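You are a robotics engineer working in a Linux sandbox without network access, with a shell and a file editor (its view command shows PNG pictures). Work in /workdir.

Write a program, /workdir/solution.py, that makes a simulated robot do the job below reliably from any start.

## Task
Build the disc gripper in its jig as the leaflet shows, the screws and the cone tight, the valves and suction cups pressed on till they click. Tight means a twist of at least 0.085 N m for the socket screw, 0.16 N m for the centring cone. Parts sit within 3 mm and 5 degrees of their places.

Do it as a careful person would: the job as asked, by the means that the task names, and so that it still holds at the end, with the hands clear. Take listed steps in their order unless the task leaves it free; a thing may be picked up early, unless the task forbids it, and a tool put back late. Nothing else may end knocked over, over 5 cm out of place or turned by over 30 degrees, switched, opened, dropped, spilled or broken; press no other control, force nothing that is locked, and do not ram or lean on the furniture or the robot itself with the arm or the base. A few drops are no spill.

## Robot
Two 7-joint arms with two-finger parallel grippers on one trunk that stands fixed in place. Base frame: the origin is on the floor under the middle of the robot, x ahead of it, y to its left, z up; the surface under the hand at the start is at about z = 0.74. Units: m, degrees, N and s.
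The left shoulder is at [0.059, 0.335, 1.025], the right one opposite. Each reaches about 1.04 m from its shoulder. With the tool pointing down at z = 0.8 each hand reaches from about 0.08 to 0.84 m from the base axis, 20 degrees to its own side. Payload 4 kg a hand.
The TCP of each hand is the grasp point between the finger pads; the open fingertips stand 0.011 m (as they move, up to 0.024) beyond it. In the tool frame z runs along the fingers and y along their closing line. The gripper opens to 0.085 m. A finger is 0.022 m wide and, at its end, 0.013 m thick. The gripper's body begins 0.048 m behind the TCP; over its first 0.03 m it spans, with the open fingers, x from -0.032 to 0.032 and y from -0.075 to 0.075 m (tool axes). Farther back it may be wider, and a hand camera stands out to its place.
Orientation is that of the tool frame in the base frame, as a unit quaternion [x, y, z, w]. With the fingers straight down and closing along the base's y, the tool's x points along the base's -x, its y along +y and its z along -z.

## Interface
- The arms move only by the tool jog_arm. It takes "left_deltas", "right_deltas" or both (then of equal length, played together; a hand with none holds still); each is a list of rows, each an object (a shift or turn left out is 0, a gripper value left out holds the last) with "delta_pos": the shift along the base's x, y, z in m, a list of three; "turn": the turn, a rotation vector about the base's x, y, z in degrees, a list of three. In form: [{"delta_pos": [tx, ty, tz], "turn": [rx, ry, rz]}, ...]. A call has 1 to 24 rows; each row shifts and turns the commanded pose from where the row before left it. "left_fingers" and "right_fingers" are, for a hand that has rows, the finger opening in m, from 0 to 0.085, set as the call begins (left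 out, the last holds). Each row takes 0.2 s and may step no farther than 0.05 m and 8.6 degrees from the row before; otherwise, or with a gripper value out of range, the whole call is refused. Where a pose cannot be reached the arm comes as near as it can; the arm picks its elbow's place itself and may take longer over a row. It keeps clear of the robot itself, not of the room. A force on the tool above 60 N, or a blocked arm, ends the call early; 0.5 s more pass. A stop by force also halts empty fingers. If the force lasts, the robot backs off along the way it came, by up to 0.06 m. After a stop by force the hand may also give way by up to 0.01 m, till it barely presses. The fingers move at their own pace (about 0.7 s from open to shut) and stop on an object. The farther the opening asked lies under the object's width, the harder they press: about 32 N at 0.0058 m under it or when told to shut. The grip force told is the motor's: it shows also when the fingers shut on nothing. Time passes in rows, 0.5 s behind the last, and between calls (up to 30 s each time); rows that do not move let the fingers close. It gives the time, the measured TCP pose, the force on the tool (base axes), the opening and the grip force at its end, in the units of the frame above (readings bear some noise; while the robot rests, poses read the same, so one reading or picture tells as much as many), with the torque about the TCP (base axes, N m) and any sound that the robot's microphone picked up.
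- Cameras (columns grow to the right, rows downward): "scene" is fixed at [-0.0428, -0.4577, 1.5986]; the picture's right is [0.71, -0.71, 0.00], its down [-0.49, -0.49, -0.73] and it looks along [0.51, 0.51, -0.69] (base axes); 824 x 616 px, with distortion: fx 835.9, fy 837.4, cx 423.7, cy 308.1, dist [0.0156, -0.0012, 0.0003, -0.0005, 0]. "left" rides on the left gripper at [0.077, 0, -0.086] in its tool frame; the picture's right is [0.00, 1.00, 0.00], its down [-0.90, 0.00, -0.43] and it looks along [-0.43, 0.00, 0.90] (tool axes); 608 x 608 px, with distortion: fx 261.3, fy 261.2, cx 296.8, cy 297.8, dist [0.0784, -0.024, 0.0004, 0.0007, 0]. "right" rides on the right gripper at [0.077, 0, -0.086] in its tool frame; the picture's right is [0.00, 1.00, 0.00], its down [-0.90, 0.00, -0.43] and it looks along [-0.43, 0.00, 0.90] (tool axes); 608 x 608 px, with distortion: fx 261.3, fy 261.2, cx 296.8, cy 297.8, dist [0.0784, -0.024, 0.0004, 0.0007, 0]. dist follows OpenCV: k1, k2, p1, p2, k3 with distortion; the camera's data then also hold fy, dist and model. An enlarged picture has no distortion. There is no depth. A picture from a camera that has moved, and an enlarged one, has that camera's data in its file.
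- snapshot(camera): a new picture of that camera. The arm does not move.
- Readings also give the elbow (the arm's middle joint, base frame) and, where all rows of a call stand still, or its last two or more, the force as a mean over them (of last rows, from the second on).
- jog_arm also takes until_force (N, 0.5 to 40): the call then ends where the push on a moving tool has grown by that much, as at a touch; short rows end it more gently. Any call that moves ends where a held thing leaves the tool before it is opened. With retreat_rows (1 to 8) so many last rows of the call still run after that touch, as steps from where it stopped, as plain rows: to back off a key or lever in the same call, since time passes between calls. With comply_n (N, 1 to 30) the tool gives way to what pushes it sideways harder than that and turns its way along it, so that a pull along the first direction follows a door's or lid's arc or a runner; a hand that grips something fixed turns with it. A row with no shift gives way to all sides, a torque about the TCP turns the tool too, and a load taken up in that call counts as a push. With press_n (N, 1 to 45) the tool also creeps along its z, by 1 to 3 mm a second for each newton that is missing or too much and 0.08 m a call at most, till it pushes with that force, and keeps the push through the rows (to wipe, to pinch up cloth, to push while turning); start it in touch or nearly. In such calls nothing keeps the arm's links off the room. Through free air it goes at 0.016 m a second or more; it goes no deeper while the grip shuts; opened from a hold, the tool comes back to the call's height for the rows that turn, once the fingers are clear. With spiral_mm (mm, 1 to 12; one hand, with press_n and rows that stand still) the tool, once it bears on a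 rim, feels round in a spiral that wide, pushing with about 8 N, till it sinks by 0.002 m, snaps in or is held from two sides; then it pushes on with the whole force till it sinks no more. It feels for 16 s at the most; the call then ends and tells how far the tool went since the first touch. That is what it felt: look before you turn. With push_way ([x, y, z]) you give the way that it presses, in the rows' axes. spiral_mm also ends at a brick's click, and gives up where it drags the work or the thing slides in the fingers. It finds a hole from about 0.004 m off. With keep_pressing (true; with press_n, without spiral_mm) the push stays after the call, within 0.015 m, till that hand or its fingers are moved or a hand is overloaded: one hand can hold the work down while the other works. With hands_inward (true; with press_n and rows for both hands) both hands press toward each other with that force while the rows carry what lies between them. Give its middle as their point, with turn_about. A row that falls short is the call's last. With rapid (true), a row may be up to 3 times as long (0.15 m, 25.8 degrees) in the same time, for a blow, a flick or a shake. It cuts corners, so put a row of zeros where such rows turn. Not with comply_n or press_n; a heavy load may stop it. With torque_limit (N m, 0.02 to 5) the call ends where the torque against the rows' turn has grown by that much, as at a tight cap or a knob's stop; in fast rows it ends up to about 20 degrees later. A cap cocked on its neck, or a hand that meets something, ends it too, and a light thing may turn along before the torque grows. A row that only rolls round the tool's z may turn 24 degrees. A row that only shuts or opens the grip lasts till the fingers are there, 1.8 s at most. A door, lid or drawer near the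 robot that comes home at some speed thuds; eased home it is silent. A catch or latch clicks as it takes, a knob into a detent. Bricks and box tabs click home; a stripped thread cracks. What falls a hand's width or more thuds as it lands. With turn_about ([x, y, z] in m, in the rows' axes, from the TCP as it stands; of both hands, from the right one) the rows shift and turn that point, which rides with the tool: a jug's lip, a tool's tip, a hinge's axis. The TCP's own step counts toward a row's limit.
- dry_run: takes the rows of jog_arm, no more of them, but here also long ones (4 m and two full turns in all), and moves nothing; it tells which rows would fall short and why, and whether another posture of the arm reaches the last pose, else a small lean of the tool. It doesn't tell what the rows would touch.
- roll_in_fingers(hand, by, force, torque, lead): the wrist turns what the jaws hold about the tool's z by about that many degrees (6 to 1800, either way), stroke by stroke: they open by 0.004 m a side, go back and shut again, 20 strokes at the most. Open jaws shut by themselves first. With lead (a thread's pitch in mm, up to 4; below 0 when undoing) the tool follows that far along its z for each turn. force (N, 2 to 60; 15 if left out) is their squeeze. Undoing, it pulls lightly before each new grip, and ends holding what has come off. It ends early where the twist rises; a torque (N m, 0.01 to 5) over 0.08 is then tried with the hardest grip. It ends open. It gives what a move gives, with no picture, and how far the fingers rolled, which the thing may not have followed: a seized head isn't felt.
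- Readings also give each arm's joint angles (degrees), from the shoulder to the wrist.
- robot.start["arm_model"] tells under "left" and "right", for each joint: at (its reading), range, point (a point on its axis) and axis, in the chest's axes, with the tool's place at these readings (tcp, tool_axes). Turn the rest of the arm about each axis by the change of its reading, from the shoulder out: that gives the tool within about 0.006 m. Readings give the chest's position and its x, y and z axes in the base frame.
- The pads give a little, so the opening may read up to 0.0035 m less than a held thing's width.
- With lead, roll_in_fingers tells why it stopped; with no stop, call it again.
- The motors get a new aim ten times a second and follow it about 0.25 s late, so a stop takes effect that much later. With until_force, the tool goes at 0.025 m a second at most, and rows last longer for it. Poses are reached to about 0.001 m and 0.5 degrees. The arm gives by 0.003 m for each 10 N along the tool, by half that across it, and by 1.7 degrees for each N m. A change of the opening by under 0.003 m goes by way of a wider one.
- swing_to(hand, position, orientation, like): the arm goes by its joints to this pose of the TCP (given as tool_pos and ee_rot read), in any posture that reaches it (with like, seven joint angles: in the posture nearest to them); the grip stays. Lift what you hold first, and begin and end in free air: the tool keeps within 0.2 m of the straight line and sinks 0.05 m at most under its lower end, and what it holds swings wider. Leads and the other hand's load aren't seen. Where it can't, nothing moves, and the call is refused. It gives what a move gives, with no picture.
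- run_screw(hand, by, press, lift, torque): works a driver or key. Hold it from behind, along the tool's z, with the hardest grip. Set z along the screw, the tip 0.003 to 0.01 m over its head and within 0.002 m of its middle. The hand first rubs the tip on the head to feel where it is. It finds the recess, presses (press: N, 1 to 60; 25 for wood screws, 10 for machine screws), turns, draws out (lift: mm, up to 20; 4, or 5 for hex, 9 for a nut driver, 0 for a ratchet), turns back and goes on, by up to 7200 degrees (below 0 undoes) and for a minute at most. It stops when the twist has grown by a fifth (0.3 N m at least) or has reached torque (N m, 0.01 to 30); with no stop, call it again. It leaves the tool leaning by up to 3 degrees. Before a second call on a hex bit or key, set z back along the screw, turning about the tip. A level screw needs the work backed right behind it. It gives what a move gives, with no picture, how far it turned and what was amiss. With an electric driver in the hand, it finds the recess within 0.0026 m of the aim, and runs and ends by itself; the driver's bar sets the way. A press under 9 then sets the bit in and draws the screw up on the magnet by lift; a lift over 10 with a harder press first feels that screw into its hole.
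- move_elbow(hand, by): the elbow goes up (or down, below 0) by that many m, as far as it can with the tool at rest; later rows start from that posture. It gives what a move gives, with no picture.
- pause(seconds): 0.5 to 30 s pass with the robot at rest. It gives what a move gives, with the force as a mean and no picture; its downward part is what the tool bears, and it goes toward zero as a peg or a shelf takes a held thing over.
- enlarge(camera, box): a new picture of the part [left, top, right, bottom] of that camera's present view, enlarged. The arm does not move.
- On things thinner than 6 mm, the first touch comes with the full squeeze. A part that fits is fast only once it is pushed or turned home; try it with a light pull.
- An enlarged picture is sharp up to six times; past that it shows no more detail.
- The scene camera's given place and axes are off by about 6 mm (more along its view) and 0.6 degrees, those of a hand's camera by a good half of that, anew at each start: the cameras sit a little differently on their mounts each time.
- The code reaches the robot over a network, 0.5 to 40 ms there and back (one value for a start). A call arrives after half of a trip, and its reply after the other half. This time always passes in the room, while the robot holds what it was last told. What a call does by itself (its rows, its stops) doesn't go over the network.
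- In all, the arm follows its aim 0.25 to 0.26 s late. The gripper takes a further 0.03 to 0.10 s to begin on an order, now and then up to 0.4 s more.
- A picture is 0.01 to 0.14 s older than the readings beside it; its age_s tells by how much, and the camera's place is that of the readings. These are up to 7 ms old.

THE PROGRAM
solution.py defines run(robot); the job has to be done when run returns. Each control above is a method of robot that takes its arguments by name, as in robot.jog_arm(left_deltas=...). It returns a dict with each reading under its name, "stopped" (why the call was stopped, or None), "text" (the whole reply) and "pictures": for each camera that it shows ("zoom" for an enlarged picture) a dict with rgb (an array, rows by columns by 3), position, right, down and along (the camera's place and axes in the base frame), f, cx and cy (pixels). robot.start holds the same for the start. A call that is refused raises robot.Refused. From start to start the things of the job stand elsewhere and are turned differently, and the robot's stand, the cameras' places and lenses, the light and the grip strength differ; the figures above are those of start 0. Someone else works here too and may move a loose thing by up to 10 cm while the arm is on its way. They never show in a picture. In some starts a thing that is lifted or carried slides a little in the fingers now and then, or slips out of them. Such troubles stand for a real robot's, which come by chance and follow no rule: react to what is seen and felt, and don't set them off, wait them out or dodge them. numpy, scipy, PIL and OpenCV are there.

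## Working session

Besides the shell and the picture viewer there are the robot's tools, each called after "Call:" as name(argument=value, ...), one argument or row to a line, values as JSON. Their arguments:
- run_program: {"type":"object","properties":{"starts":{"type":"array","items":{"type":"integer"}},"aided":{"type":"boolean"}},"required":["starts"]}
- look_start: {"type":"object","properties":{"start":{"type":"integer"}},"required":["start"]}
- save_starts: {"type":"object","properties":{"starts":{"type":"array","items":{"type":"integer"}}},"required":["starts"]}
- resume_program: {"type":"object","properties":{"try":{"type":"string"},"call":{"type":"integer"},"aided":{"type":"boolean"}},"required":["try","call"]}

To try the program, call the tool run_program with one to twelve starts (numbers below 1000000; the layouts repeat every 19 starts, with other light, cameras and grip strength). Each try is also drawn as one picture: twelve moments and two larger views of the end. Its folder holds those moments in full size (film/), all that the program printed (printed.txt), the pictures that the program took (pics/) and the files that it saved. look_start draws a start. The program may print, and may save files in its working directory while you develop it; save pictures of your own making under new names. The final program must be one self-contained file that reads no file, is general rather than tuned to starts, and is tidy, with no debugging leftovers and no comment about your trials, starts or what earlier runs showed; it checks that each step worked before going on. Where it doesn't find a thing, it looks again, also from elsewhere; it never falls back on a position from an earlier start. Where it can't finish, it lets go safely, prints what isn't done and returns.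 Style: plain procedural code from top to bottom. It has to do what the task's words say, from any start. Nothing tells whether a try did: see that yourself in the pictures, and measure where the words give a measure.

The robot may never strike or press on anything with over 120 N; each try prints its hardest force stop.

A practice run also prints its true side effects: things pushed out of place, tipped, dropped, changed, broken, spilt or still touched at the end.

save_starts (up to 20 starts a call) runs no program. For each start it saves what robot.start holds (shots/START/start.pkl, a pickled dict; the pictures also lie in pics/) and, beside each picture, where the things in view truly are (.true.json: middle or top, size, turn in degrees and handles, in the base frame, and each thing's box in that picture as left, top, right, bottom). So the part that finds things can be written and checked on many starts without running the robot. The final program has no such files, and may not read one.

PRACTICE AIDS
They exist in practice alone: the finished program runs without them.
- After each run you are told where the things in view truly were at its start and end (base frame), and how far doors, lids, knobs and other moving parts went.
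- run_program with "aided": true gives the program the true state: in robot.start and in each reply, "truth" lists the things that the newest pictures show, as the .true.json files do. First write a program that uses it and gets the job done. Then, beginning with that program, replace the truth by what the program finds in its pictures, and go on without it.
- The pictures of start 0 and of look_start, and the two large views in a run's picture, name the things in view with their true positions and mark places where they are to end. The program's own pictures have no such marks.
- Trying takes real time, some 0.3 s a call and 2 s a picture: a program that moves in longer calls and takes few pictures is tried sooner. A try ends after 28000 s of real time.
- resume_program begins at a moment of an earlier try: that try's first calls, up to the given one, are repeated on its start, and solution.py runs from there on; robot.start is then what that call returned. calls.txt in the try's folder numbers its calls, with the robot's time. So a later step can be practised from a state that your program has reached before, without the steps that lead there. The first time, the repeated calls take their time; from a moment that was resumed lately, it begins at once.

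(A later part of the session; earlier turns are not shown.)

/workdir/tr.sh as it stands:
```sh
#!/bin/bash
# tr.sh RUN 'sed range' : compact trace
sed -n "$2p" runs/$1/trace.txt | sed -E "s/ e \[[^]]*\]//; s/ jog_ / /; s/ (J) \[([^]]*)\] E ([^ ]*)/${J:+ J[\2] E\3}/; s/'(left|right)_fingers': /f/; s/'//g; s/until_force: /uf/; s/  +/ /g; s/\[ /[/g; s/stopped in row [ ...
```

Call:
run_program(
  starts=[119,120,121,122,123,124,125,126,127,128,129,130],
)

```text
start 119: the program ran to its end; ended at 1750 s after 617 calls; force stops 0; side effects: none; picture: runs/045_start119/film.png
truly, at the start (base frame, m): wrist block middle [0.73, 0.129, 0.765], turned -156.0 degrees; cross plate middle [0.638, 0.529, 0.759], turned 73.0 degrees; coil spring middle [0.455, 0.158, 0.751], turned 55.0 degrees; coil spring middle [0.527, 0.037, 0.751], turned -4.0 degrees; coil spring middle [0.498, -0.03, 0.751], turned 139.0 degrees; coil spring middle [0.546, -0.03, 0.751], turned 108.0 degrees; socket screw middle [0.688, -0.07, 0.775], turned -90.0 degrees; socket screw middle [0.688, -0.11, 0.775], turned -90.0 degrees; centring cone middle [0.674, 0.265, 0.764], turned 103.0 degrees; red air valve middle [0.544, 0.336, 0.752], turned 94.0 degrees; red air valve middle [0.444, 0.443, 0.752], turned 40.0 degrees; red air valve middle [0.556, 0.254, 0.752], turned -82.0 degrees; red air valve middle [0.518, 0.1, 0.752], turned 116.0 degrees; suction cup middle [0.673, 0.048, 0.751], turned -25.0 degrees; suction cup middle [0.464, 0.115, 0.751], turned 129.0 degrees; suction cup middle [0.514, -0.232, 0.751], turned -125.0 degrees
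truly, at the end (base frame, m): wrist block middle [0.568, 0.12, 0.79], turned -90.0 degrees; cross plate middle [0.568, 0.12, 0.822], turned 90.0 degrees; coil spring middle [0.517, 0.068, 0.821], turned 55.0 degrees; coil spring middle [0.62, 0.172, 0.821], turned -79.0 degrees; coil spring middle [0.62, 0.068, 0.821], turned 77.0 degrees; coil spring middle [0.517, 0.172, 0.821], turned 138.0 degrees; socket screw middle [0.568, 0.139, 0.805], turned -119.0 degrees; socket screw middle [0.568, 0.101, 0.805], turned -119.0 degrees; centring cone middle [0.568, 0.12, 0.835], turned 103.0 degrees; red air valve middle [0.537, 0.152, 0.823], turned 96.0 degrees; red air valve middle [0.6, 0.152, 0.823], turned 39.0 degrees; red air valve middle [0.6, 0.088, 0.823], turned -126.0 degrees; red air valve middle [0.537, 0.088, 0.823], turned -36.0 degrees; suction cup middle [0.621, 0.172, 0.844], turned 174.0 degrees; suction cup middle [0.516, 0.068, 0.844], turned 120.0 degrees; suction cup middle [0.621, 0.068, 0.844], turned -123.0 degrees
Trying again, as the cup is not where it was.

start 120: the program ran to its end; ended at 1983 s after 752 calls; force stops 0; side effects: none; picture: runs/045_start120/film.png
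truly, at the start (base frame, m): wrist block middle [0.392, 0.127, 0.765], turned -81.0 degrees; cross plate middle [0.536, 0.253, 0.759], turned 117.0 degrees; coil spring middle [0.581, 0.095, 0.751], turned -134.0 degrees; coil spring middle [0.444, -0.174, 0.751], turned -148.0 degrees; coil spring middle [0.516, -0.412, 0.751], turned 97.0 degrees; coil spring middle [0.534, -0.366, 0.751], turned -72.0 degrees; socket screw middle [0.588, -0.17, 0.775], turned -90.0 degrees; socket screw middle [0.588, -0.21, 0.775], turned -90.0 degrees; centring cone middle [0.39, 0.276, 0.764], turned 115.0 degrees; red air valve middle [0.375, 0.362, 0.752], turned -93.0 degrees; red air valve middle [0.379, 0.217, 0.752], turned 74.0 degrees; red air valve middle [0.35, 0.459, 0.752], turned -18.0 degrees; red air valve middle [0.531, 0.107, 0.752], turned -101.0 degrees; suction cup middle [0.536, -0.08, 0.751], turned -60.0 degrees; suction cup middle [0.47, -0.097, 0.751], turned -168.0 degrees; suction cup middle [0.617, 0.041, 0.751], turned -39.0 degrees
truly, at the end (base frame, m): wrist block middle [0.468, 0.02, 0.79], turned -89.0 degrees; cross plate middle [0.468, 0.021, 0.822], turned 91.0 degrees; coil spring middle [0.52, -0.031, 0.821], turned -123.0 degrees; coil spring middle [0.52, 0.074, 0.821], turned -100.0 degrees; coil spring middle [0.415, 0.072, 0.821], turned 124.0 degrees; coil spring middle [0.417, -0.032, 0.821], turned 32.0 degrees; socket screw middle [0.468, 0.039, 0.805], turned 33.0 degrees; centring cone middle [0.468, 0.021, 0.835], turned 115.0 degrees; red air valve middle [0.435, 0.052, 0.823], turned -123.0 degrees; red air valve middle [0.499, 0.053, 0.823], turned 78.0 degrees; red air valve middle [0.436, -0.012, 0.823], turned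 -49.0 degrees; red air valve middle [0.5, -0.011, 0.823], turned -9.0 degrees; suction cup middle [0.415, 0.072, 0.844], turned -44.0 degrees; suction cup middle [0.416, -0.032, 0.844], turned -32.0 degrees; suction cup middle [0.521, -0.031, 0.844], turned -38.0 degrees; suction cup middle [0.519, 0.074, 0.844], turned -161.0 degrees
Trying again, as the key has shifted in the fingers.
Trying again, as the key has shifted in the fingers.
Trying again, as the key has shifted in the fingers.
Trying again, as the key needs a fresh grip.
Trying again, as the key has shifted in the fingers.
Trying again, as the key has slipped from the fingers.
Trying again, as the spring has slipped from the fingers.

start 121: the program ran to its end; ended at 2038 s after 759 calls; force stops 0; side effects: none; picture: runs/045_start121/film.png
truly, at the start (base frame, m): wrist block middle [0.606, 0.345, 0.765], turned -121.0 degrees; cross plate middle [0.765, -0.036, 0.759], turned 1.0 degrees; coil spring middle [0.569, -0.184, 0.751], turned 152.0 degrees; coil spring middle [0.577, -0.503, 0.751], turned 171.0 degrees; coil spring middle [0.485, -0.054, 0.751], turned 125.0 degrees; coil spring middle [0.542, -0.133, 0.751], turned 138.0 degrees; socket screw middle [0.738, -0.27, 0.775], turned -90.0 degrees; socket screw middle [0.738, -0.31, 0.775], turned -90.0 degrees; centring cone middle [0.691, 0.101, 0.764], turned -142.0 degrees; red air valve middle [0.487, 0.237, 0.752], turned -90.0 degrees; red air valve middle [0.74, 0.094, 0.752], turned 5.0 degrees; red air valve middle [0.615, 0.098, 0.752], turned -98.0 degrees; red air valve middle [0.588, 0.264, 0.752], turned 24.0 degrees; suction cup middle [0.532, -0.293, 0.751], turned -23.0 degrees; suction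 cup middle [0.735, -0.199, 0.751], turned -128.0 degrees; suction cup middle [0.585, -0.406, 0.751], turned 30.0 degrees
truly, at the end (base frame, m): wrist block middle [0.618, -0.08, 0.79], turned -90.0 degrees; cross plate middle [0.618, -0.08, 0.822], turned -90.0 degrees; coil spring middle [0.67, -0.028, 0.821], turned 156.0 degrees; coil spring middle [0.567, -0.132, 0.821], turned -174.0 degrees; coil spring middle [0.566, -0.027, 0.821], turned 85.0 degrees; coil spring middle [0.67, -0.131, 0.821], turned 151.0 degrees; socket screw middle [0.618, -0.099, 0.805], turned 63.0 degrees; socket screw middle [0.618, -0.061, 0.805], turned 53.0 degrees; centring cone middle [0.618, -0.08, 0.835], turned -112.0 degrees; red air valve middle [0.586, -0.048, 0.823], turned -127.0 degrees; red air valve middle [0.65, -0.111, 0.823], turned 4.0 degrees; red air valve middle [0.65, -0.048, 0.823], turned -97.0 degrees; red air valve middle [0.587, -0.112, 0.823], turned 23.0 degrees; suction cup middle [0.67, -0.027, 0.844], turned -28.0 degrees; suction cup middle [0.671, -0.132, 0.844], turned -91.0 degrees; suction cup middle [0.566, -0.133, 0.844], turned 30.0 degrees
Trying again, as the key has shifted in the fingers.
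Trying again, as the spring has slipped from the fingers.

start 122: the program ran to its end; ended at 1776 s after 623 calls; force stops 0; side effects: none; picture: runs/045_start122/film.png
truly, at the start (base frame, m): wrist block middle [0.573, 0.141, 0.765], turned -123.0 degrees; cross plate middle [0.616, 0.288, 0.759], turned -5.0 degrees; coil spring middle [0.621, -0.044, 0.751], turned 31.0 degrees; coil spring middle [0.499, -0.14, 0.751], turned 61.0 degrees; coil spring middle [0.442, -0.1, 0.751], turned -104.0 degrees; coil spring middle [0.382, -0.122, 0.751], turned 56.0 degrees; socket screw middle [0.638, -0.17, 0.775], turned -90.0 degrees; socket screw middle [0.638, -0.21, 0.775], turned -90.0 degrees; centring cone middle [0.62, -0.093, 0.764], turned 106.0 degrees; red air valve middle [0.379, 0.309, 0.752], turned 74.0 degrees; red air valve middle [0.524, 0.307, 0.752], turned -90.0 degrees; red air valve middle [0.387, 0.379, 0.752], turned 84.0 degrees; red air valve middle [0.684, 0.014, 0.752], turned 54.0 degrees; suction cup middle [0.399, 0.106, 0.751], turned -151.0 degrees; suction cup middle [0.426, -0.276, 0.751], turned 125.0 degrees; suction cup middle [0.615, 0.061, 0.751], turned -141.0 degrees
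truly, at the end (base frame, m): wrist block middle [0.518, 0.02, 0.79], turned -91.0 degrees; cross plate middle [0.518, 0.02, 0.822], turned -91.0 degrees; coil spring middle [0.465, -0.031, 0.821], turned 99.0 degrees; coil spring middle [0.467, 0.073, 0.821], turned 58.0 degrees; coil spring middle [0.569, -0.033, 0.821], turned -148.0 degrees; coil spring middle [0.571, 0.071, 0.821], turned 55.0 degrees; socket screw middle [0.518, 0.001, 0.805], turned 72.0 degrees; socket screw middle [0.518, 0.039, 0.805], turned 54.0 degrees; centring cone middle [0.518, 0.02, 0.835], turned 104.0 degrees; red air valve middle [0.549, -0.012, 0.823], turned 45.0 degrees; red air valve middle [0.486, -0.011, 0.823], turned -91.0 degrees; red air valve middle [0.487, 0.052, 0.823], turned 38.0 degrees; red air valve middle [0.551, 0.051, 0.823], turned 86.0 degrees; suction cup middle [0.57, -0.033, 0.844], turned -137.0 degrees; suction cup middle [0.571, 0.072, 0.844], turned 122.0 degrees; suction cup middle [0.465, -0.031, 0.844], turned 11.0 degrees
Trying again, as the cup does not click home.

start 123: the program ran to its end; ended at 1981 s after 727 calls; force stops 0; side effects: none; picture: runs/045_start123/film.png
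truly, at the start (base frame, m): wrist block middle [0.47, 0.16, 0.765], turned -58.0 degrees; cross plate middle [0.6, 0.16, 0.759], turned -175.0 degrees; coil spring middle [0.513, -0.074, 0.751], turned -128.0 degrees; coil spring middle [0.779, -0.054, 0.751], turned -105.0 degrees; coil spring middle [0.461, -0.269, 0.751], turned -101.0 degrees; coil spring middle [0.728, -0.072, 0.751], turned -91.0 degrees; socket screw middle [0.688, -0.22, 0.775], turned -90.0 degrees; socket screw middle [0.688, -0.26, 0.775], turned -90.0 degrees; centring cone middle [0.531, -0.191, 0.764], turned -137.0 degrees; red air valve middle [0.459, 0.281, 0.752], turned -74.0 degrees; red air valve middle [0.606, 0.436, 0.752], turned 7.0 degrees; red air valve middle [0.504, 0.34, 0.752], turned 69.0 degrees; red air valve middle [0.648, 0.301, 0.752], turned -165.0 degrees; suction cup middle [0.635, -0.09, 0.751], turned 93.0 degrees; suction cup middle [0.729, -0.127, 0.751], turned 7.0 degrees; suction cup middle [0.462, -0.06, 0.751], turned 106.0 degrees
truly, at the end (base frame, m): wrist block middle [0.568, -0.029, 0.79], turned -90.0 degrees; cross plate middle [0.568, -0.029, 0.822], turned 179.0 degrees; coil spring middle [0.621, 0.022, 0.821], turned -96.0 degrees; coil spring middle [0.619, -0.082, 0.821], turned 148.0 degrees; coil spring middle [0.516, 0.023, 0.821], turned -35.0 degrees; coil spring middle [0.515, -0.08, 0.821], turned -56.0 degrees; socket screw middle [0.568, -0.048, 0.805], turned 69.0 degrees; socket screw middle [0.568, -0.01, 0.805], turned 60.0 degrees; centring cone middle [0.568, -0.029, 0.835], turned -138.0 degrees; red air valve middle [0.599, -0.062, 0.823], turned -78.0 degrees; red air valve middle [0.6, 0.002, 0.823], turned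 7.0 degrees; red air valve middle [0.536, -0.061, 0.823], turned 66.0 degrees; red air valve middle [0.537, 0.003, 0.823], turned -42.0 degrees; suction cup middle [0.621, 0.022, 0.844], turned -75.0 degrees; suction cup middle [0.516, 0.024, 0.844], turned 2.0 degrees; suction cup middle [0.62, -0.082, 0.844], turned 31.0 degrees
Trying again, as the key has shifted in the fingers.
Trying again, as the key has shifted in the fingers.
Trying again, as the key has shifted in the fingers.
Trying again, as the spring has slipped from the fingers.

start 124: the program ran to its end; ended at 1755 s after 606 calls; force stops 0; side effects: none; picture: runs/045_start124/film.png
truly, at the start (base frame, m): wrist block middle [0.476, 0.162, 0.765], turned -93.0 degrees; cross plate middle [0.592, -0.03, 0.759], turned 10.0 degrees; coil spring middle [0.379, 0.167, 0.751], turned 126.0 degrees; coil spring middle [0.569, 0.106, 0.751], turned 91.0 degrees; coil spring middle [0.45, -0.183, 0.751], turned 14.0 degrees; coil spring middle [0.357, -0.048, 0.751], turned -161.0 degrees; socket screw middle [0.588, -0.17, 0.775], turned -90.0 degrees; socket screw middle [0.588, -0.21, 0.775], turned -90.0 degrees; centring cone middle [0.497, -0.145, 0.764], turned 86.0 degrees; red air valve middle [0.442, 0.311, 0.752], turned -28.0 degrees; red air valve middle [0.398, 0.005, 0.752], turned -98.0 degrees; red air valve middle [0.511, 0.254, 0.752], turned 5.0 degrees; red air valve middle [0.315, 0.116, 0.752], turned 109.0 degrees; suction cup middle [0.341, -0.169, 0.751], turned -125.0 degrees; suction cup middle [0.39, 0.089, 0.751], turned -171.0 degrees; suction cup middle [0.397, -0.174, 0.751], turned -63.0 degrees
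truly, at the end (base frame, m): wrist block middle [0.468, 0.02, 0.79], turned -90.0 degrees; cross plate middle [0.468, 0.02, 0.822], turned 0.0 degrees; coil spring middle [0.415, 0.071, 0.821], turned 136.0 degrees; coil spring middle [0.521, -0.033, 0.821], turned 88.0 degrees; coil spring middle [0.519, 0.072, 0.821], turned 12.0 degrees; coil spring middle [0.416, -0.033, 0.821], turned 174.0 degrees; socket screw middle [0.468, 0.039, 0.805], turned -122.0 degrees; socket screw middle [0.468, 0.001, 0.805], turned -127.0 degrees; centring cone middle [0.468, 0.02, 0.835], turned 86.0 degrees; red air valve middle [0.5, -0.012, 0.823], turned -57.0 degrees; red air valve middle [0.436, -0.012, 0.823], turned 48.0 degrees; red air valve middle [0.436, 0.051, 0.823], turned -8.0 degrees; red air valve middle [0.499, 0.052, 0.823], turned 111.0 degrees; suction cup middle [0.415, 0.072, 0.844], turned -121.0 degrees; suction cup middle [0.416, -0.033, 0.845], turned 90.0 degrees; suction cup middle [0.52, 0.072, 0.844], turned -61.0 degrees

start 125: the program ran to its end; ended at 1796 s after 636 calls; force stops 0; side effects: none; picture: runs/045_start125/film.png
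truly, at the start (base frame, m): wrist block middle [0.543, -0.012, 0.765], turned 108.0 degrees; cross plate middle [0.559, 0.445, 0.759], turned 102.0 degrees; coil spring middle [0.403, -0.26, 0.751], turned 105.0 degrees; coil spring middle [0.492, -0.139, 0.751], turned 97.0 degrees; coil spring middle [0.658, -0.06, 0.751], turned 139.0 degrees; coil spring middle [0.633, 0.032, 0.751], turned -78.0 degrees; socket screw middle [0.588, -0.12, 0.775], turned -90.0 degrees; socket screw middle [0.588, -0.16, 0.775], turned -90.0 degrees; centring cone middle [0.606, 0.137, 0.764], turned 41.0 degrees; red air valve middle [0.473, 0.308, 0.752], turned -136.0 degrees; red air valve middle [0.437, 0.174, 0.752], turned -130.0 degrees; red air valve middle [0.367, 0.012, 0.752], turned -169.0 degrees; red air valve middle [0.563, 0.206, 0.752], turned 9.0 degrees; suction cup middle [0.337, 0.2, 0.751], turned -77.0 degrees; suction cup middle [0.356, -0.085, 0.751], turned -54.0 degrees; suction cup middle [0.412, -0.139, 0.751], turned 36.0 degrees
truly, at the end (base frame, m): wrist block middle [0.468, 0.07, 0.79], turned 90.0 degrees; cross plate middle [0.468, 0.07, 0.822], turned 0.0 degrees; coil spring middle [0.416, 0.018, 0.821], turned 126.0 degrees; coil spring middle [0.52, 0.019, 0.821], turned 102.0 degrees; coil spring middle [0.52, 0.122, 0.821], turned 147.0 degrees; coil spring middle [0.415, 0.122, 0.821], turned -77.0 degrees; socket screw middle [0.468, 0.051, 0.805], turned -84.0 degrees; socket screw middle [0.468, 0.089, 0.805], turned -146.0 degrees; centring cone middle [0.468, 0.07, 0.835], turned 56.0 degrees; red air valve middle [0.436, 0.102, 0.823], turned -167.0 degrees; red air valve middle [0.5, 0.102, 0.823], turned -42.0 degrees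; red air valve middle [0.436, 0.038, 0.823], turned -169.0 degrees; red air valve middle [0.5, 0.039, 0.823], turned 131.0 degrees; suction cup middle [0.415, 0.122, 0.845], turned -119.0 degrees; suction cup middle [0.521, 0.018, 0.844], turned -59.0 degrees; suction cup middle [0.52, 0.123, 0.844], turned 33.0 degrees
Trying again, as the plate is not where it was.
Trying again, as the cone has shifted in the fingers.

start 126: the program ran to its end; ended at 2394 s after 863 calls; force stops 0; side effects: none; picture: runs/045_start126/film.png
truly, at the start (base frame, m): wrist block middle [0.581, 0.167, 0.765], turned -4.0 degrees; cross plate middle [0.71, 0.418, 0.759], turned 88.0 degrees; coil spring middle [0.557, -0.293, 0.751], turned -178.0 degrees; coil spring middle [0.523, -0.042, 0.751], turned -100.0 degrees; coil spring middle [0.432, -0.25, 0.751], turned -104.0 degrees; coil spring middle [0.553, -0.395, 0.751], turned 111.0 degrees; socket screw middle [0.688, -0.17, 0.775], turned -90.0 degrees; socket screw middle [0.688, -0.21, 0.775], turned -90.0 degrees; centring cone middle [0.518, 0.399, 0.764], turned 176.0 degrees; red air valve middle [0.687, 0.285, 0.752], turned 31.0 degrees; red air valve middle [0.691, 0.039, 0.752], turned -103.0 degrees; red air valve middle [0.495, 0.188, 0.752], turned -127.0 degrees; red air valve middle [0.634, 0.061, 0.752], turned 42.0 degrees; suction cup middle [0.678, 0.103, 0.751], turned 55.0 degrees; suction cup middle [0.46, -0.08, 0.751], turned 59.0 degrees; suction cup middle [0.487, 0.093, 0.751], turned 61.0 degrees
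truly, at the end (base frame, m): wrist block middle [0.568, 0.02, 0.79], turned -90.0 degrees; cross plate middle [0.568, 0.02, 0.822], turned 0.0 degrees; coil spring middle [0.516, 0.072, 0.821], turned 155.0 degrees; coil spring middle [0.62, 0.072, 0.821], turned -58.0 degrees; coil spring middle [0.516, -0.032, 0.821], turned -107.0 degrees; coil spring middle [0.62, -0.032, 0.821], turned 126.0 degrees; socket screw middle [0.568, 0.001, 0.805], turned 83.0 degrees; socket screw middle [0.568, 0.039, 0.805], turned 67.0 degrees; centring cone middle [0.568, 0.02, 0.835], turned 175.0 degrees; red air valve middle [0.536, 0.052, 0.823], turned -23.0 degrees; red air valve middle [0.536, -0.012, 0.823], turned -73.0 degrees; red air valve middle [0.6, 0.052, 0.823], turned -128.0 degrees; red air valve middle [0.6, -0.012, 0.823], turned -124.0 degrees; suction cup middle [0.516, -0.032, 0.844], turned 28.0 degrees; suction cup middle [0.62, 0.072, 0.844], turned 30.0 degrees; suction cup middle [0.516, 0.072, 0.844], turned 15.0 degrees
Trying again, as the valve has slipped from the fingers.
Trying again, as the cup is not where it was.
Trying again, as the cup does not go in.
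Trying again, as the cup does not click home.
Trying again, as the cup does not click home.
Trying again, as the cup does not go in.

start 127: the program ran to its end; ended at 1679 s after 590 calls; force stops 0; side effects: none; picture: runs/045_start127/film.png
truly, at the start (base frame, m): wrist block middle [0.647, 0.063, 0.765], turned -29.0 degrees; cross plate middle [0.705, 0.328, 0.759], turned 142.0 degrees; coil spring middle [0.56, -0.286, 0.751], turned 117.0 degrees; coil spring middle [0.669, -0.028, 0.751], turned -102.0 degrees; coil spring middle [0.491, 0.089, 0.751], turned -161.0 degrees; coil spring middle [0.624, -0.383, 0.751], turned 80.0 degrees; socket screw middle [0.688, -0.17, 0.775], turned -90.0 degrees; socket screw middle [0.688, -0.21, 0.775], turned -90.0 degrees; centring cone middle [0.496, -0.099, 0.764], turned -168.0 degrees; red air valve middle [0.416, 0.206, 0.752], turned -108.0 degrees; red air valve middle [0.528, 0.117, 0.752], turned -95.0 degrees; red air valve middle [0.53, 0.267, 0.752], turned 174.0 degrees; red air valve middle [0.457, 0.008, 0.752], turned 84.0 degrees; suction cup middle [0.628, -0.102, 0.751], turned -122.0 degrees; suction cup middle [0.712, -0.091, 0.751], turned 31.0 degrees; suction cup middle [0.505, -0.169, 0.751], turned 45.0 degrees
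truly, at the end (base frame, m): wrist block middle [0.568, 0.02, 0.79], turned -91.0 degrees; cross plate middle [0.568, 0.02, 0.822], turned 90.0 degrees; coil spring middle [0.62, 0.071, 0.821], turned -34.0 degrees; coil spring middle [0.516, -0.032, 0.821], turned 61.0 degrees; coil spring middle [0.62, -0.032, 0.821], turned -159.0 degrees; coil spring middle [0.516, 0.072, 0.821], turned 79.0 degrees; socket screw middle [0.568, 0.039, 0.805], turned 69.0 degrees; socket screw middle [0.568, 0.001, 0.805], turned -120.0 degrees; centring cone middle [0.568, 0.02, 0.835], turned -168.0 degrees; red air valve middle [0.536, -0.012, 0.823], turned -108.0 degrees; red air valve middle [0.6, -0.012, 0.823], turned -53.0 degrees; red air valve middle [0.6, 0.052, 0.823], turned -21.0 degrees; red air valve middle [0.536, 0.052, 0.823], turned 68.0 degrees; suction cup middle [0.516, 0.072, 0.844], turned 134.0 degrees; suction cup middle [0.516, -0.032, 0.844], turned 30.0 degrees; suction cup middle [0.621, 0.072, 0.844], turned 47.0 degrees

start 128: the program ran to its end; ended at 2194 s after 794 calls; force stops 0; side effects: none; picture: runs/045_start128/film.png
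truly, at the start (base frame, m): wrist block middle [0.373, 0.036, 0.765], turned -178.0 degrees; cross plate middle [0.561, 0.185, 0.759], turned -15.0 degrees; coil spring middle [0.414, -0.478, 0.751], turned 75.0 degrees; coil spring middle [0.536, -0.075, 0.751], turned -63.0 degrees; coil spring middle [0.418, -0.388, 0.751], turned -145.0 degrees; coil spring middle [0.474, -0.444, 0.751], turned -32.0 degrees; socket screw middle [0.588, -0.27, 0.775], turned -90.0 degrees; socket screw middle [0.588, -0.31, 0.775], turned -90.0 degrees; centring cone middle [0.39, 0.226, 0.764], turned -78.0 degrees; red air valve middle [0.448, 0.061, 0.752], turned 106.0 degrees; red air valve middle [0.448, 0.226, 0.752], turned 161.0 degrees; red air valve middle [0.534, -0.162, 0.752], turned -29.0 degrees; red air valve middle [0.545, -0.03, 0.752], turned 47.0 degrees; suction cup middle [0.621, -0.106, 0.751], turned -97.0 degrees; suction cup middle [0.601, 0.059, 0.751], turned -102.0 degrees; suction cup middle [0.501, -0.003, 0.751], turned -119.0 degrees
truly, at the end (base frame, m): wrist block middle [0.468, -0.08, 0.79], turned -90.0 degrees; cross plate middle [0.468, -0.08, 0.822], turned -90.0 degrees; coil spring middle [0.416, -0.028, 0.821], turned 102.0 degrees; coil spring middle [0.52, -0.028, 0.821], turned -34.0 degrees; coil spring middle [0.521, -0.131, 0.821], turned -144.0 degrees; coil spring middle [0.416, -0.132, 0.821], turned 2.0 degrees; socket screw middle [0.468, -0.099, 0.805], turned 70.0 degrees; socket screw middle [0.468, -0.061, 0.805], turned 70.0 degrees; centring cone middle [0.468, -0.08, 0.835], turned -108.0 degrees; red air valve middle [0.437, -0.112, 0.823], turned 103.0 degrees; red air valve middle [0.436, -0.048,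 0.823], turned 159.0 degrees; red air valve middle [0.5, -0.112, 0.823], turned 179.0 degrees; red air valve middle [0.5, -0.048, 0.823], turned 51.0 degrees; suction cup middle [0.416, -0.132, 0.844], turned 5.0 degrees; suction cup middle [0.52, -0.027, 0.844], turned -117.0 degrees; suction cup middle [0.416, -0.028, 0.844], turned -45.0 degrees
Trying again, as the cup does not click home.
Trying again, as the cup does not click home.
Trying again, as the cup does not go in.

start 129: the program ran to its end; ended at 1789 s after 654 calls; force stops 0; side effects: none; picture: runs/045_start129/film.png
truly, at the start (base frame, m): wrist block middle [0.465, -0.112, 0.765], turned -146.0 degrees; cross plate middle [0.51, 0.237, 0.759], turned 58.0 degrees; coil spring middle [0.444, -0.298, 0.751], turned 110.0 degrees; coil spring middle [0.705, -0.211, 0.751], turned 41.0 degrees; coil spring middle [0.417, -0.213, 0.751], turned 151.0 degrees; coil spring middle [0.541, -0.462, 0.751], turned 148.0 degrees; socket screw middle [0.638, -0.22, 0.775], turned -90.0 degrees; socket screw middle [0.638, -0.26, 0.775], turned -90.0 degrees; centring cone middle [0.696, 0.048, 0.764], turned 7.0 degrees; red air valve middle [0.411, 0.106, 0.752], turned -153.0 degrees; red air valve middle [0.365, 0.272, 0.752], turned 6.0 degrees; red air valve middle [0.399, 0.389, 0.752], turned 51.0 degrees; red air valve middle [0.44, -0.033, 0.752], turned 10.0 degrees; suction cup middle [0.556, -0.234, 0.751], turned -26.0 degrees; suction cup middle [0.587, -0.163, 0.751], turned -156.0 degrees; suction cup middle [0.56, -0.417, 0.751], turned -17.0 degrees
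truly, at the end (base frame, m): wrist block middle [0.518, -0.03, 0.79], turned -90.0 degrees; cross plate middle [0.518, -0.03, 0.822], turned 0.0 degrees; coil spring middle [0.466, -0.082, 0.821], turned 131.0 degrees; coil spring middle [0.57, -0.083, 0.821], turned 15.0 degrees; coil spring middle [0.467, 0.022, 0.821], turned 149.0 degrees; coil spring middle [0.57, 0.022, 0.821], turned -126.0 degrees; socket screw middle [0.518, -0.011, 0.805], turned 63.0 degrees; socket screw middle [0.518, -0.049, 0.805], turned -111.0 degrees; centring cone middle [0.518, -0.03, 0.835], turned -113.0 degrees; red air valve middle [0.55, 0.002, 0.823], turned -138.0 degrees; red air valve middle [0.486, -0.062, 0.823], turned 4.0 degrees; red air valve middle [0.487, 0.002, 0.823], turned 6.0 degrees; red air valve middle [0.55, -0.062, 0.823], turned -178.0 degrees; suction cup middle [0.466, -0.082, 0.844], turned -27.0 degrees; suction cup middle [0.571, -0.083, 0.844], turned -152.0 degrees; suction cup middle [0.466, 0.022, 0.844], turned -27.0 degrees
Trying again, as the key needs a fresh grip.
Trying again, as the key has shifted in the fingers.
Trying again, as the key has shifted in the fingers.
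Trying again, as the key has shifted in the fingers.

start 130: the program ran to its end; ended at 1787 s after 626 calls; force stops 0; side effects: none; picture: runs/045_start130/film.png
truly, at the start (base frame, m): wrist block middle [0.629, 0.179, 0.765], turned -174.0 degrees; cross plate middle [0.78, 0.32, 0.759], turned -85.0 degrees; coil spring middle [0.657, 0.123, 0.751], turned -124.0 degrees; coil spring middle [0.717, -0.071, 0.751], turned 53.0 degrees; coil spring middle [0.786, -0.041, 0.751], turned 56.0 degrees; coil spring middle [0.593, -0.261, 0.751], turned 166.0 degrees; socket screw middle [0.738, -0.17, 0.775], turned -90.0 degrees; socket screw middle [0.738, -0.21, 0.775], turned -90.0 degrees; centring cone middle [0.642, 0.282, 0.764], turned -12.0 degrees; red air valve middle [0.52, 0.521, 0.752], turned 158.0 degrees; red air valve middle [0.65, 0.44, 0.752], turned 155.0 degrees; red air valve middle [0.717, 0.062, 0.752], turned -82.0 degrees; red air valve middle [0.604, 0.401, 0.752], turned -154.0 degrees; suction cup middle [0.729, 0.186, 0.751], turned -20.0 degrees; suction cup middle [0.668, 0.078, 0.751], turned 110.0 degrees; suction cup middle [0.602, -0.112, 0.751], turned 95.0 degrees
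truly, at the end (base frame, m): wrist block middle [0.618, 0.02, 0.79], turned -90.0 degrees; cross plate middle [0.618, 0.02, 0.822], turned -90.0 degrees; coil spring middle [0.67, 0.072, 0.821], turned -145.0 degrees; coil spring middle [0.566, 0.072, 0.821], turned 81.0 degrees; coil spring middle [0.566, -0.032, 0.821], turned -143.0 degrees; coil spring middle [0.67, -0.032, 0.821], turned 177.0 degrees; socket screw middle [0.618, 0.001, 0.805], turned -148.0 degrees; centring cone middle [0.618, 0.02, 0.835], turned -11.0 degrees; red air valve middle [0.65, 0.052, 0.823], turned 160.0 degrees; red air valve middle [0.586, -0.012, 0.823], turned 154.0 degrees; red air valve middle [0.65, -0.012, 0.823], turned -98.0 degrees; red air valve middle [0.587, 0.052, 0.823], turned 161.0 degrees; suction cup middle [0.671, 0.072, 0.844], turned -23.0 degrees; suction cup middle [0.566, -0.032, 0.844], turned 123.0 degrees; suction cup middle [0.67, -0.032, 0.844], turned 91.0 degrees; suction cup middle [0.566, 0.073, 0.844], turned 152.0 degrees
```

```bash
cd /workdir; grep -h "  tilt" runs/045*/trace.txt | sed -E 's/.*\] ([0-9.]+) \[(.*)\]/\1 \2/' | python3 -c "
import sys
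L=[(float(l.split()[0]),max(map(float,l.replace(',',' ').split()[1:]))) for l in sys.stdin]
print(sorted(L))"; for s in 122 128; do echo == $s; n=$(grep -n "CHECKPOINT cup" runs/045_start$s/trace.txt | cut -d: -f1); W=150 ./tr.sh 045_start$s "$n,\$" | grep -e tilt -e TROUBLE -e uf8 -e uf14 -e uf20 -e press_n -e "measure plate" -e "grip cup" -e "depth" -e uf4 | grep -B11 -A1 TROUBLE ; done
```

```text
[(0.1, 0.82), (0.1, 0.82), (0.1, 0.83), (0.1, 0.83), (0.1, 0.86), (0.1, 0.86), (0.2, 0.81), (0.2, 0.81), (0.2, 0.81), (0.2, 0.83), (0.2, 0.83), (0.2, 0.83), (0.2, 0.83), (0.2, 0.86), (0.2, 0.87), (0.3, 0.77), (0.3, 0.78), (0.3, 0.79), (0.3, 0.79), (0.3, 0.83), (0.3, 0.84), (0.3, 0.84), (0.3, 0.85), (0.3, 0.87), (0.3, 0.87), (0.4, 0.74), (0.4, 0.79), (0.4, 0.8), (0.4, 0.81), (0.4, 0.83), (0.4, 0.84), (0.4, 0.84), (0.4, 0.84), (0.4, 0.85), (0.4, 0.86), (0.4, 0.86), (0.5, 0.81), (0.5, 0.82), (0.5, 0.82), (0.5, 0.84), (0.5, 0.85), (0.5, 0.86), (0.6, 0.73), (0.6, 0.79), (0.6, 0.8), (0.6, 0.81), (0.6, 0.82), (0.6, 0.83), (0.6, 0.83), (0.6, 0.83), (0.6, 0.86), (0.6, 0.86), (0.7, 0.8), (0.7, 0.85), (0.7, 0.86), (0.7, 0.86), (0.9, 0.8), (1.0, 0.85), (7.0, 0.86), (7.5, 0.8), (8.2, 0.81), (8.2, 0.87), (8.2, 0.88), (8.6, 0.84), (8.8, 0.84), (9.4, 0.86), (9.5, 0.7), (9.5, 0.84), (10.1, 0.7), (10.2, 0.89), (10.3, 0.77), (10.6, 0.77)]
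== 122
 depth [10.1 4.7 -9.9 -0.4 -0.7 0.4]
 tilt 130 [0.7 -0.9 -0.7 0.1 -0.3 -1.4] 0.3 [0.43, 0.78, 0.57, 0.46, 0.42, 0.26]
 grip cup 132 [-0.7 0.4 1.4 -1.6 -0.2 -0. ] [-6.1 0.4 28.6] 0.92 
 measure plate 133 [-0.6 -1. 0.6 0. -0. -1.4] [517.4 20.7 803.6] 0.89 
 measure plate 134 [0.3 -1.8 -0.4 -0. 0. -0.1] [517.6 18.9 803.2] 0.76 
#575 1648.9 l {uf4} [468.9 -28.8 860. ] y45 F [-0.3, 0.6, 1.8] o 0.0247 42.2 
 depth [-0. 0. -4. 0. -0.1 -0. ]
#576 1652.0 l {press_n: 12} [466.3 -31.5 856.4] y45 F [-3.7, -0.5, 11.0] o 0.0247 41.1 
#577 1655.1 l {press_n: 18} [465.5 -32.2 856.8] y45 F [-4.8, -0.8, 18.2] o 0.0247 41.8 
#578 1658.3 l {press_n: 25} [464.5 -33.3 853.7] y45 F [-5.1, -1.2, 24.1] o 0.0243 41.2 
#579 1661.4 l {press_n: 32} [462.7 -34.2 851.8] y45 F [-5.4, -2.4, 29.6] o 0.0243 42.0 
!! TROUBLE the cup does not click home
 depth [-6.2 -5.4 -12.1 -0.8 -0.3 -0.3]
== 128
 grip cup 144 [-0. 0. -0.8 -0. -0. -0. ] [0.4 0. 27.6] 0.95 
 measure plate 145 [-1.3 1.3 -1.3 -0. 0. 0.1] [467.4 -79.9 803. ] 0.9 
 measure plate 146 [0.5 1.5 1.4 -0. -0. 0.1] [467.9 -78.3 804.4] 0.9 
#584 1589.8 r {uf4} [416.7 -131.7 869.2] y-119 F [0.4, 0.4, 1.0] o 0.0239 43.3 [TOUCH]
#585 1601.8 r {press_n: 8, spiral_mm: 4} [412.4 -134.9 857.7] y-119 F [1.2, 0.7, 2.7] o 0.0239 43.4 [went: [-0.0053, -0.0029, -0.0103], it sank and be
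 depth [-4.3 -3.2 -5. -1.1 0.4 -0.2]
#586 1605.0 r {press_n: 12} [412.5 -134.4 855.9] y-119 F [-3.2, -4.1, 11.8] o 0.0239 43.9 
#587 1608.2 r {press_n: 18} [410.7 -137.9 856.1] y-119 F [-2.8, -4.6, 18.2] o 0.0239 43.4 
#588 1611.3 r {press_n: 25} [410.7 -137.5 853.9] y-119 F [-4.2, -3.9, 23.3] o 0.0239 43.2 
#589 1614.5 r {press_n: 32} [411. -137.2 853.7] y-119 F [-6.6, -4.8, 33.6] o 0.0239 43.9 
!! TROUBLE the cup does not click home
 depth [-5.7 -5.5 -9. -0.8 -0. -0.1]
--
 tilt 149 [0.4 -1.8 0.9 -0.3 0.1 -0.6] 0.4 [0.85, 0.84, 0.84, 0.49, 0.47, 0.28]
 grip cup 151 [0. 0.5 1.8 -1.8 0.1 -0. ] [1.4 0.5 28.9] 0.91 
 measure plate 152 [-0.6 -2. -0.2 -0. 0. -0.7] [467.3 -80.2 802.8] 0.83 
 measure plate 153 [2.4 -2.2 0.8 -0. -0. 0.1] [469.7 -82.4 803.6] 0.84 
#619 1702.0 r {uf4} [416.4 -31. 870.3] y-224 F [-0.1, 0.0, 0.9] o 0.025 44.0 [TOUCH]
#620 1714.2 r {press_n: 8, spiral_mm: 4} [418.1 -35.1 858.5] y-224 F [0.9, -1.8, 1.6] o 0.025 43.9 [went: [0.0022, -0.0053, -0.0105], it sank and bear
 depth [1.6 -4.1 -5.8 -0. 0. -0.1]
#621 1717.4 r {press_n: 12} [416.6 -33.4 856.7] y-224 F [-2.6, -1.2, 11.2] o 0.025 43.5 
#622 1720.5 r {press_n: 18} [416.7 -32.1 855.8] y-224 F [-2.9, -1.7, 18.2] o 0.025 43.3 
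#623 1723.7 r {press_n: 25} [418.5 -32.1 853. ] y-224 F [-2.2, -1.5, 22.7] o 0.025 44.2 
#624 1726.8 r {press_n: 32} [418.5 -32.9 850. ] y-224 F [-1.8, -1.1, 29.0] o 0.0245 43.8 
!! TROUBLE the cup does not click home
 depth [2. -1.9 -14.3 0.6 -0.8 -0.1]
--
#694 1915.9 l {press_n: 32} [528.9 -17.7 848.9] y226 F [-0.9, 6.3, 30.8] o 0.0244 44.3 
#695 1919.1 l {press_n: 32} [530. -16.7 847. ] y226 F [0.2, 5.8, 32.0] o 0.0244 44.0 
#696 1922.2 l {press_n: 32} [530.8 -15.1 844.2] y226 F [2.3, 5.7, 31.6] o 0.0244 43.7 
 tilt 167 [3.5 2.7 6.4 -7.2 4.6 -0.1] 8.6 [0.42, 0.84, 0.84, 0.84, 0.84, 0.78]
#703 1944.5 l {uf8} [439.5 -107.2 858.8] y61 F [0.5, 0.5, 2.2] o 0.0 34.4 [TOUCH]
 tilt 168 [0.3 -2.3 0.7 0.1 0. 0.1] 0.1 [0.86, 0.85, 0.85, 0.53, 0.5, 0.37]
 grip cup 170 [-0. 0. 3.1 -0. -0.1 -0. ] [2.7 0. 28.3] 0.95 
 measure plate 171 [1.1 -1.9 1.4 -0. -0. -0. ] [469. -80.1 804.4] 0.88 
 measure plate 172 [-0.6 1.7 -0.1 0. -0. -0.2] [468.4 -78.4 804.4] 0.92 
#722 1990.0 r {uf4} [416.3 -131.1 870.9] y-135 F [-0.6, -0.1, 1.0] o 0.0244 44.0 [TOUCH]
#723 2001.2 r {press_n: 8, spiral_mm: 4} [410.8 -138.3 857.6] y-135 F [0.1, 0.7, 3.7] o 0.0244 43.3 [went: [-0.0032, -0.0059, -0.0107], it sank and be
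!! TROUBLE the cup does not go in
 depth [-5.5 -7.2 -8.9 -0.5 0.1 0. ]
```

```bash
cd /workdir; for s in 126; do echo == $s; n=$(grep -n "CHECKPOINT cup" runs/045_start$s/trace.txt | cut -d: -f1); W=175 ./tr.sh 045_start$s "$n,\$" | grep -e tilt -e TROUBLE -e uf8 -e uf14 -e uf20 -e press_n -e "measure plate" -e "grip cup" -e "depth" -e uf4 -e "^== cup" | grep -B11 -A1 -e "TROUBLE the cup does" ; done
```

```text
== 126
#697 1894.3 l {press_n: 25} [510.3 -37.1 851.9] y44 F [-3.4, 0.8, 24.6] o 0.0244 38.6 
#698 1897.5 l {press_n: 32} [509.4 -39.1 849.6] y44 F [-5.8, 1.3, 32.8] o 0.024 39.1 
#699 1900.6 l {press_n: 32} [509.2 -40.5 849.2] y44 F [-3.4, -2.8, 30.7] o 0.024 38.7 
#700 1903.8 l {press_n: 32} [506.7 -41.7 846. ] y44 F [-4.0, -2.1, 31.4] o 0.024 39.1 
 tilt 158 [-1. 1.7 -0.1 -0. -1. -0.9] 1.0 [0.84, 0.85, 0.85, 0.53, 0.47, 0.36]
== cup (left, 4.2, 4.2, 12) 0.2
 grip cup 160 [-0.1 -0.2 0.2 0.7 0. 0. ] [-2.5 -0.2 29. ] 0.9 
 measure plate 161 [-2. 1.4 -0.2 -0. 0.1 -1. ] [566.4 20.4 802.8] 0.89 
 measure plate 162 [2.3 -1.4 0.9 0. 0. 0.2] [568.7 18.9 803.7] 0.81 
#725 1968.7 l {uf4} [514.9 73.7 870.3] y149 F [0.6, -0.8, 0.8] o 0.0238 38.9 [TOUCH]
#726 1986.9 l {press_n: 8, spiral_mm: 4} [508.8 80.2 857.6] y148 F [0.4, -0.4, 2.4] o 0.0238 38.7 [went: [-0.0065, 0.0056, -0.0118], it sank and bears again, or is held from t
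!! TROUBLE the cup does not go in
 depth [-6.1 6.5 -6.6 -0.9 0.1 -0.8]
--
== cup (right, 10.8, 10.8, 0) 0.3
 grip cup 167 [-0. -0.1 0.1 0.6 -0.2 -0. ] [1.3 -0.2 27.3] 0.91 
 measure plate 168 [-0.2 0.4 -0.1 -0. 0. 1.1] [568.2 19.4 802.9] 0.93 
 measure plate 169 [0.9 -1.1 1.1 0. 0. -0. ] [569.1 18.2 804.1] 0.89 
#755 2065.1 r {uf4} [516.7 70.5 867.9] y-225 F [-0.4, -1.1, 1.0] o 0.0246 38.6 [TOUCH]
#756 2077.5 r {press_n: 8, spiral_mm: 4} [523.8 71.7 855.8] y-225 F [0.7, 0.1, 2.4] o 0.0246 38.6 [went: [0.0079, -0.0007, -0.0098], it sank and bears again, or is held from t
 depth [7.1 1.2 -7.4 0.2 0.1 0.1]
#757 2080.7 r {press_n: 12} [522.8 73.6 854.9] y-225 F [-1.7, -0.3, 12.6] o 0.0246 38.9 
#758 2083.9 r {press_n: 18} [523.1 73.2 854.1] y-225 F [-1.5, 0.0, 17.6] o 0.0246 38.9 
#759 2087.1 r {press_n: 25} [524.3 74.8 851.9] y-225 F [-2.3, -0.9, 25.1] o 0.0246 38.9 
#760 2090.2 r {press_n: 32} [522.5 76. 847.5] y-225 F [-4.5, -1.5, 31.4] o 0.0246 39.2 
!! TROUBLE the cup does not click home
 depth [5.8 5.5 -15.7 0.8 -0.5 0.1]
--
== cup (right, 10.9, 10.9, 0) 0.3
 grip cup 174 [-0.1 0.1 2.6 -0.4 -0.4 0. ] [1.1 0.1 30. ] 0.91 
 measure plate 175 [1. 1.5 0.1 -0. 0.1 -0.1] [569.4 20.5 803.1] 0.9 
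 measure plate 176 [-0.7 -2.3 0.8 0. 0. -0. ] [568.7 18.2 803.8] 0.91 
#785 2155.3 r {uf4} [516.2 70.4 870. ] y-225 F [0.2, -0.3, 1.6] o 0.0238 38.8 [TOUCH]
#786 2168.8 r {press_n: 8, spiral_mm: 4} [521.4 70.4 859.4] y-225 F [0.1, -0.7, 0.9] o 0.0238 39.2 [went: [0.0068, -0.0018, -0.0106], it sank and bears again, or is held from 
 depth [5.2 -0. -6.1 0.8 0.1 -0.1]
#787 2172.0 r {press_n: 12} [521.7 73. 856.1] y-225 F [-1.5, -0.7, 11.3] o 0.0238 39.4 
#788 2175.1 r {press_n: 18} [522.3 73. 855.6] y-225 F [-2.4, -0.2, 17.7] o 0.0238 38.4 
#789 2178.3 r {press_n: 25} [521.9 73.9 854.3] y-225 F [-2.4, -1.0, 23.9] o 0.0238 38.6 
#790 2181.5 r {press_n: 32} [522.8 73. 849.2] y-225 F [-3.3, -3.2, 32.9] o 0.0238 38.6 
!! TROUBLE the cup does not click home
 depth [6.6 2.6 -16.3 1.6 -0.7 -0. ]
#793 2193.2 r {uf4} [477.4 -122.4 768.7] y-255 F [1.0, -0.6, 0.2] o 0.0238 38.8 [TOUCH]
 anyhow cup 177 [476.6 -119.9 751. ] tilt 0 head 37 lv 0.74 area 907 1.4
 tilt 179 [-2.9 5.1 4.7 -6.2 -5.3 -0.1] 8.2 [0.39, 0.86, 0.86, 0.87, 0.87, 0.84]
#802 2221.3 r {uf8} [597.1 -9.6 858. ] y-210 F [-1.4, -0.4, 1.3] o 0.0001 31.6 [TOUCH]
 tilt 180 [-0.4 0.9 -0.4 -0.1 -0.2 -0.1] 0.2 [0.83, 0.83, 0.68, 0.61, 0.3, 0.29]
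== cup (right, 10.9, 10.9, 0) 0.3
 grip cup 182 [-0. 0.2 1.5 -0.5 -0.2 -0. ] [1.3 0.2 28.7] 0.91 
 measure plate 183 [-0.5 1.2 -0.3 -0. 0. -0.1] [567.9 20.2 802.7] 0.91 
 measure plate 184 [0.8 -1.6 0.8 0. 0. 0.2] [568.7 18.7 803.5] 0.91 
#820 2266.8 r {uf4} [516.1 70.7 868.7] y-225 F [0.5, 0.1, 0.6] o 0.0248 38.8 [TOUCH]
#821 2275.6 r {press_n: 8, spiral_mm: 4} [509.8 76.4 862.1] y-224 F [1.2, 0.3, 1.7] o 0.0248 38.8 [went: [-0.005, 0.0023, -0.0055], it sank and bears again, or is held from tw
!! TROUBLE the cup does not go in
 depth [-6.3 5.7 -1.9 0.3 -0.1 0.4]
```

```bash
cd /workdir && cat mk.sh && ./mk.sh final && wc -l solution.py && grep -n "wedge\|x_wedge\|d_log\|open(" solution.py | head -20; ls
```

```text
#!/bin/bash
# mk.sh [extra files] : dev build ; mk.sh final : final build
F="p_head.py p_draw.py p_parts.py p_fit.py p_arm.py p_plan.py p_scan.py p_job.py"
if [ "$1" = final ]; then cat $F > solution.py; else cat $F d_log.py "$@" > solution.py; fi
if [ "$1" = final ]; then python3 lint.py f; else python3 lint.py; fi
unused local outline slices_of
unused local level slopes_of
unused local across edge_maps
unused local down edge_maps
unused local tint tints_of
unused local height route
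unused local kind Thing
unused local pose Thing
unused local level Thing
unused local mounted Thing
unused local racked Thing
unused local doubtful Thing
unused local turns Thing
unused local x shows_coils
unused local y shows_coils
unused local rises measure
unused local wanted take_stock
unused local pinch grasps
unused local ends plan
unused local tilts ways_to_rest
unused local width holds_of
unused local side ways_to_hold
unused local points line_up
unused local tip turn_key
unused local axis turn_key
unused local seat set_in
unused local target pose_over
unused local grip pose_over
unused local rims see_tilt
unused local angle see_tilt
unused: []
long: [] lines 2151
build ok
2151 solution.py
2040:    """A press on a cup can leave the work wedged aslant in its jig. A push on the highest valve then sets it back."""
ba.py
bak10
bak11
bak12
bak5
bak6
bak7
bak8
bak9
build.py
cov.py
d_log.py
d_truth.py
devlib.py
dp.py
dr.py
dv.py
e0.py
e1.py
e2.py
e3.py
e4.py
ed.py
ed10.py
ed11.py
ed12.py
ed13.py
ed14.py
ed15.py
ed16.py
ed17.py
ed18.py
ed20.py
ed21.py
ed22.py
ed23.py
ed24.py
ed25.py
ed9.py
ee.py
ft.py
gs.py
jj.py
kl.py
lib.py
lint.py
mk.sh
ml.py
mont.py
mz.py
off.py
old_job.py
p_arm.py
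p_draw.py
p_fit.py
p_head.py
p_job.py
p_parts.py
p_plan.py
p_scan.py
pf.py
pics
ra.py
rb.py
rc.py
rep.py
runs
shots
solution.py
sp.py
sp2.py
st.py
start0
sv.py
t1.py
t10.py
t2.py
t3.py
t4.py
t5.py
t6.py
t7.py
t8.py
t9.py
t_lv.py
tr.sh
trace.txt
tt.py
tv.py
vt.py
x_drift.py
x_drop.py
x_drop2.py
x_key.py
x_lean.py
x_peck.py
x_slide.py
x_state.py
x_stick.py
x_stud.py
x_survey.py
x_tilt.py
x_wedge.py
```

```bash
cd /workdir && mkdir -p bak13 && cp p_*.py solution.py bak13/ && python3 -c "import solution; print('ok', solution.run)" && grep -n "print(" solution.py | head -30 && md5sum solution.py
```

```text
ok <function run at 0x7f4a5b629580>
2081:            print(f"Trying again, as {trouble}.")
2125:                print(f"While clearing the hands, {trouble}.")
2149:            print(f"Stopped, as {reason}. Still to do: " + "; ".join(what for what, _ in STEPS[done:]) + ".")
de34f4044f7739f7389057030d8bc395  solution.py
```

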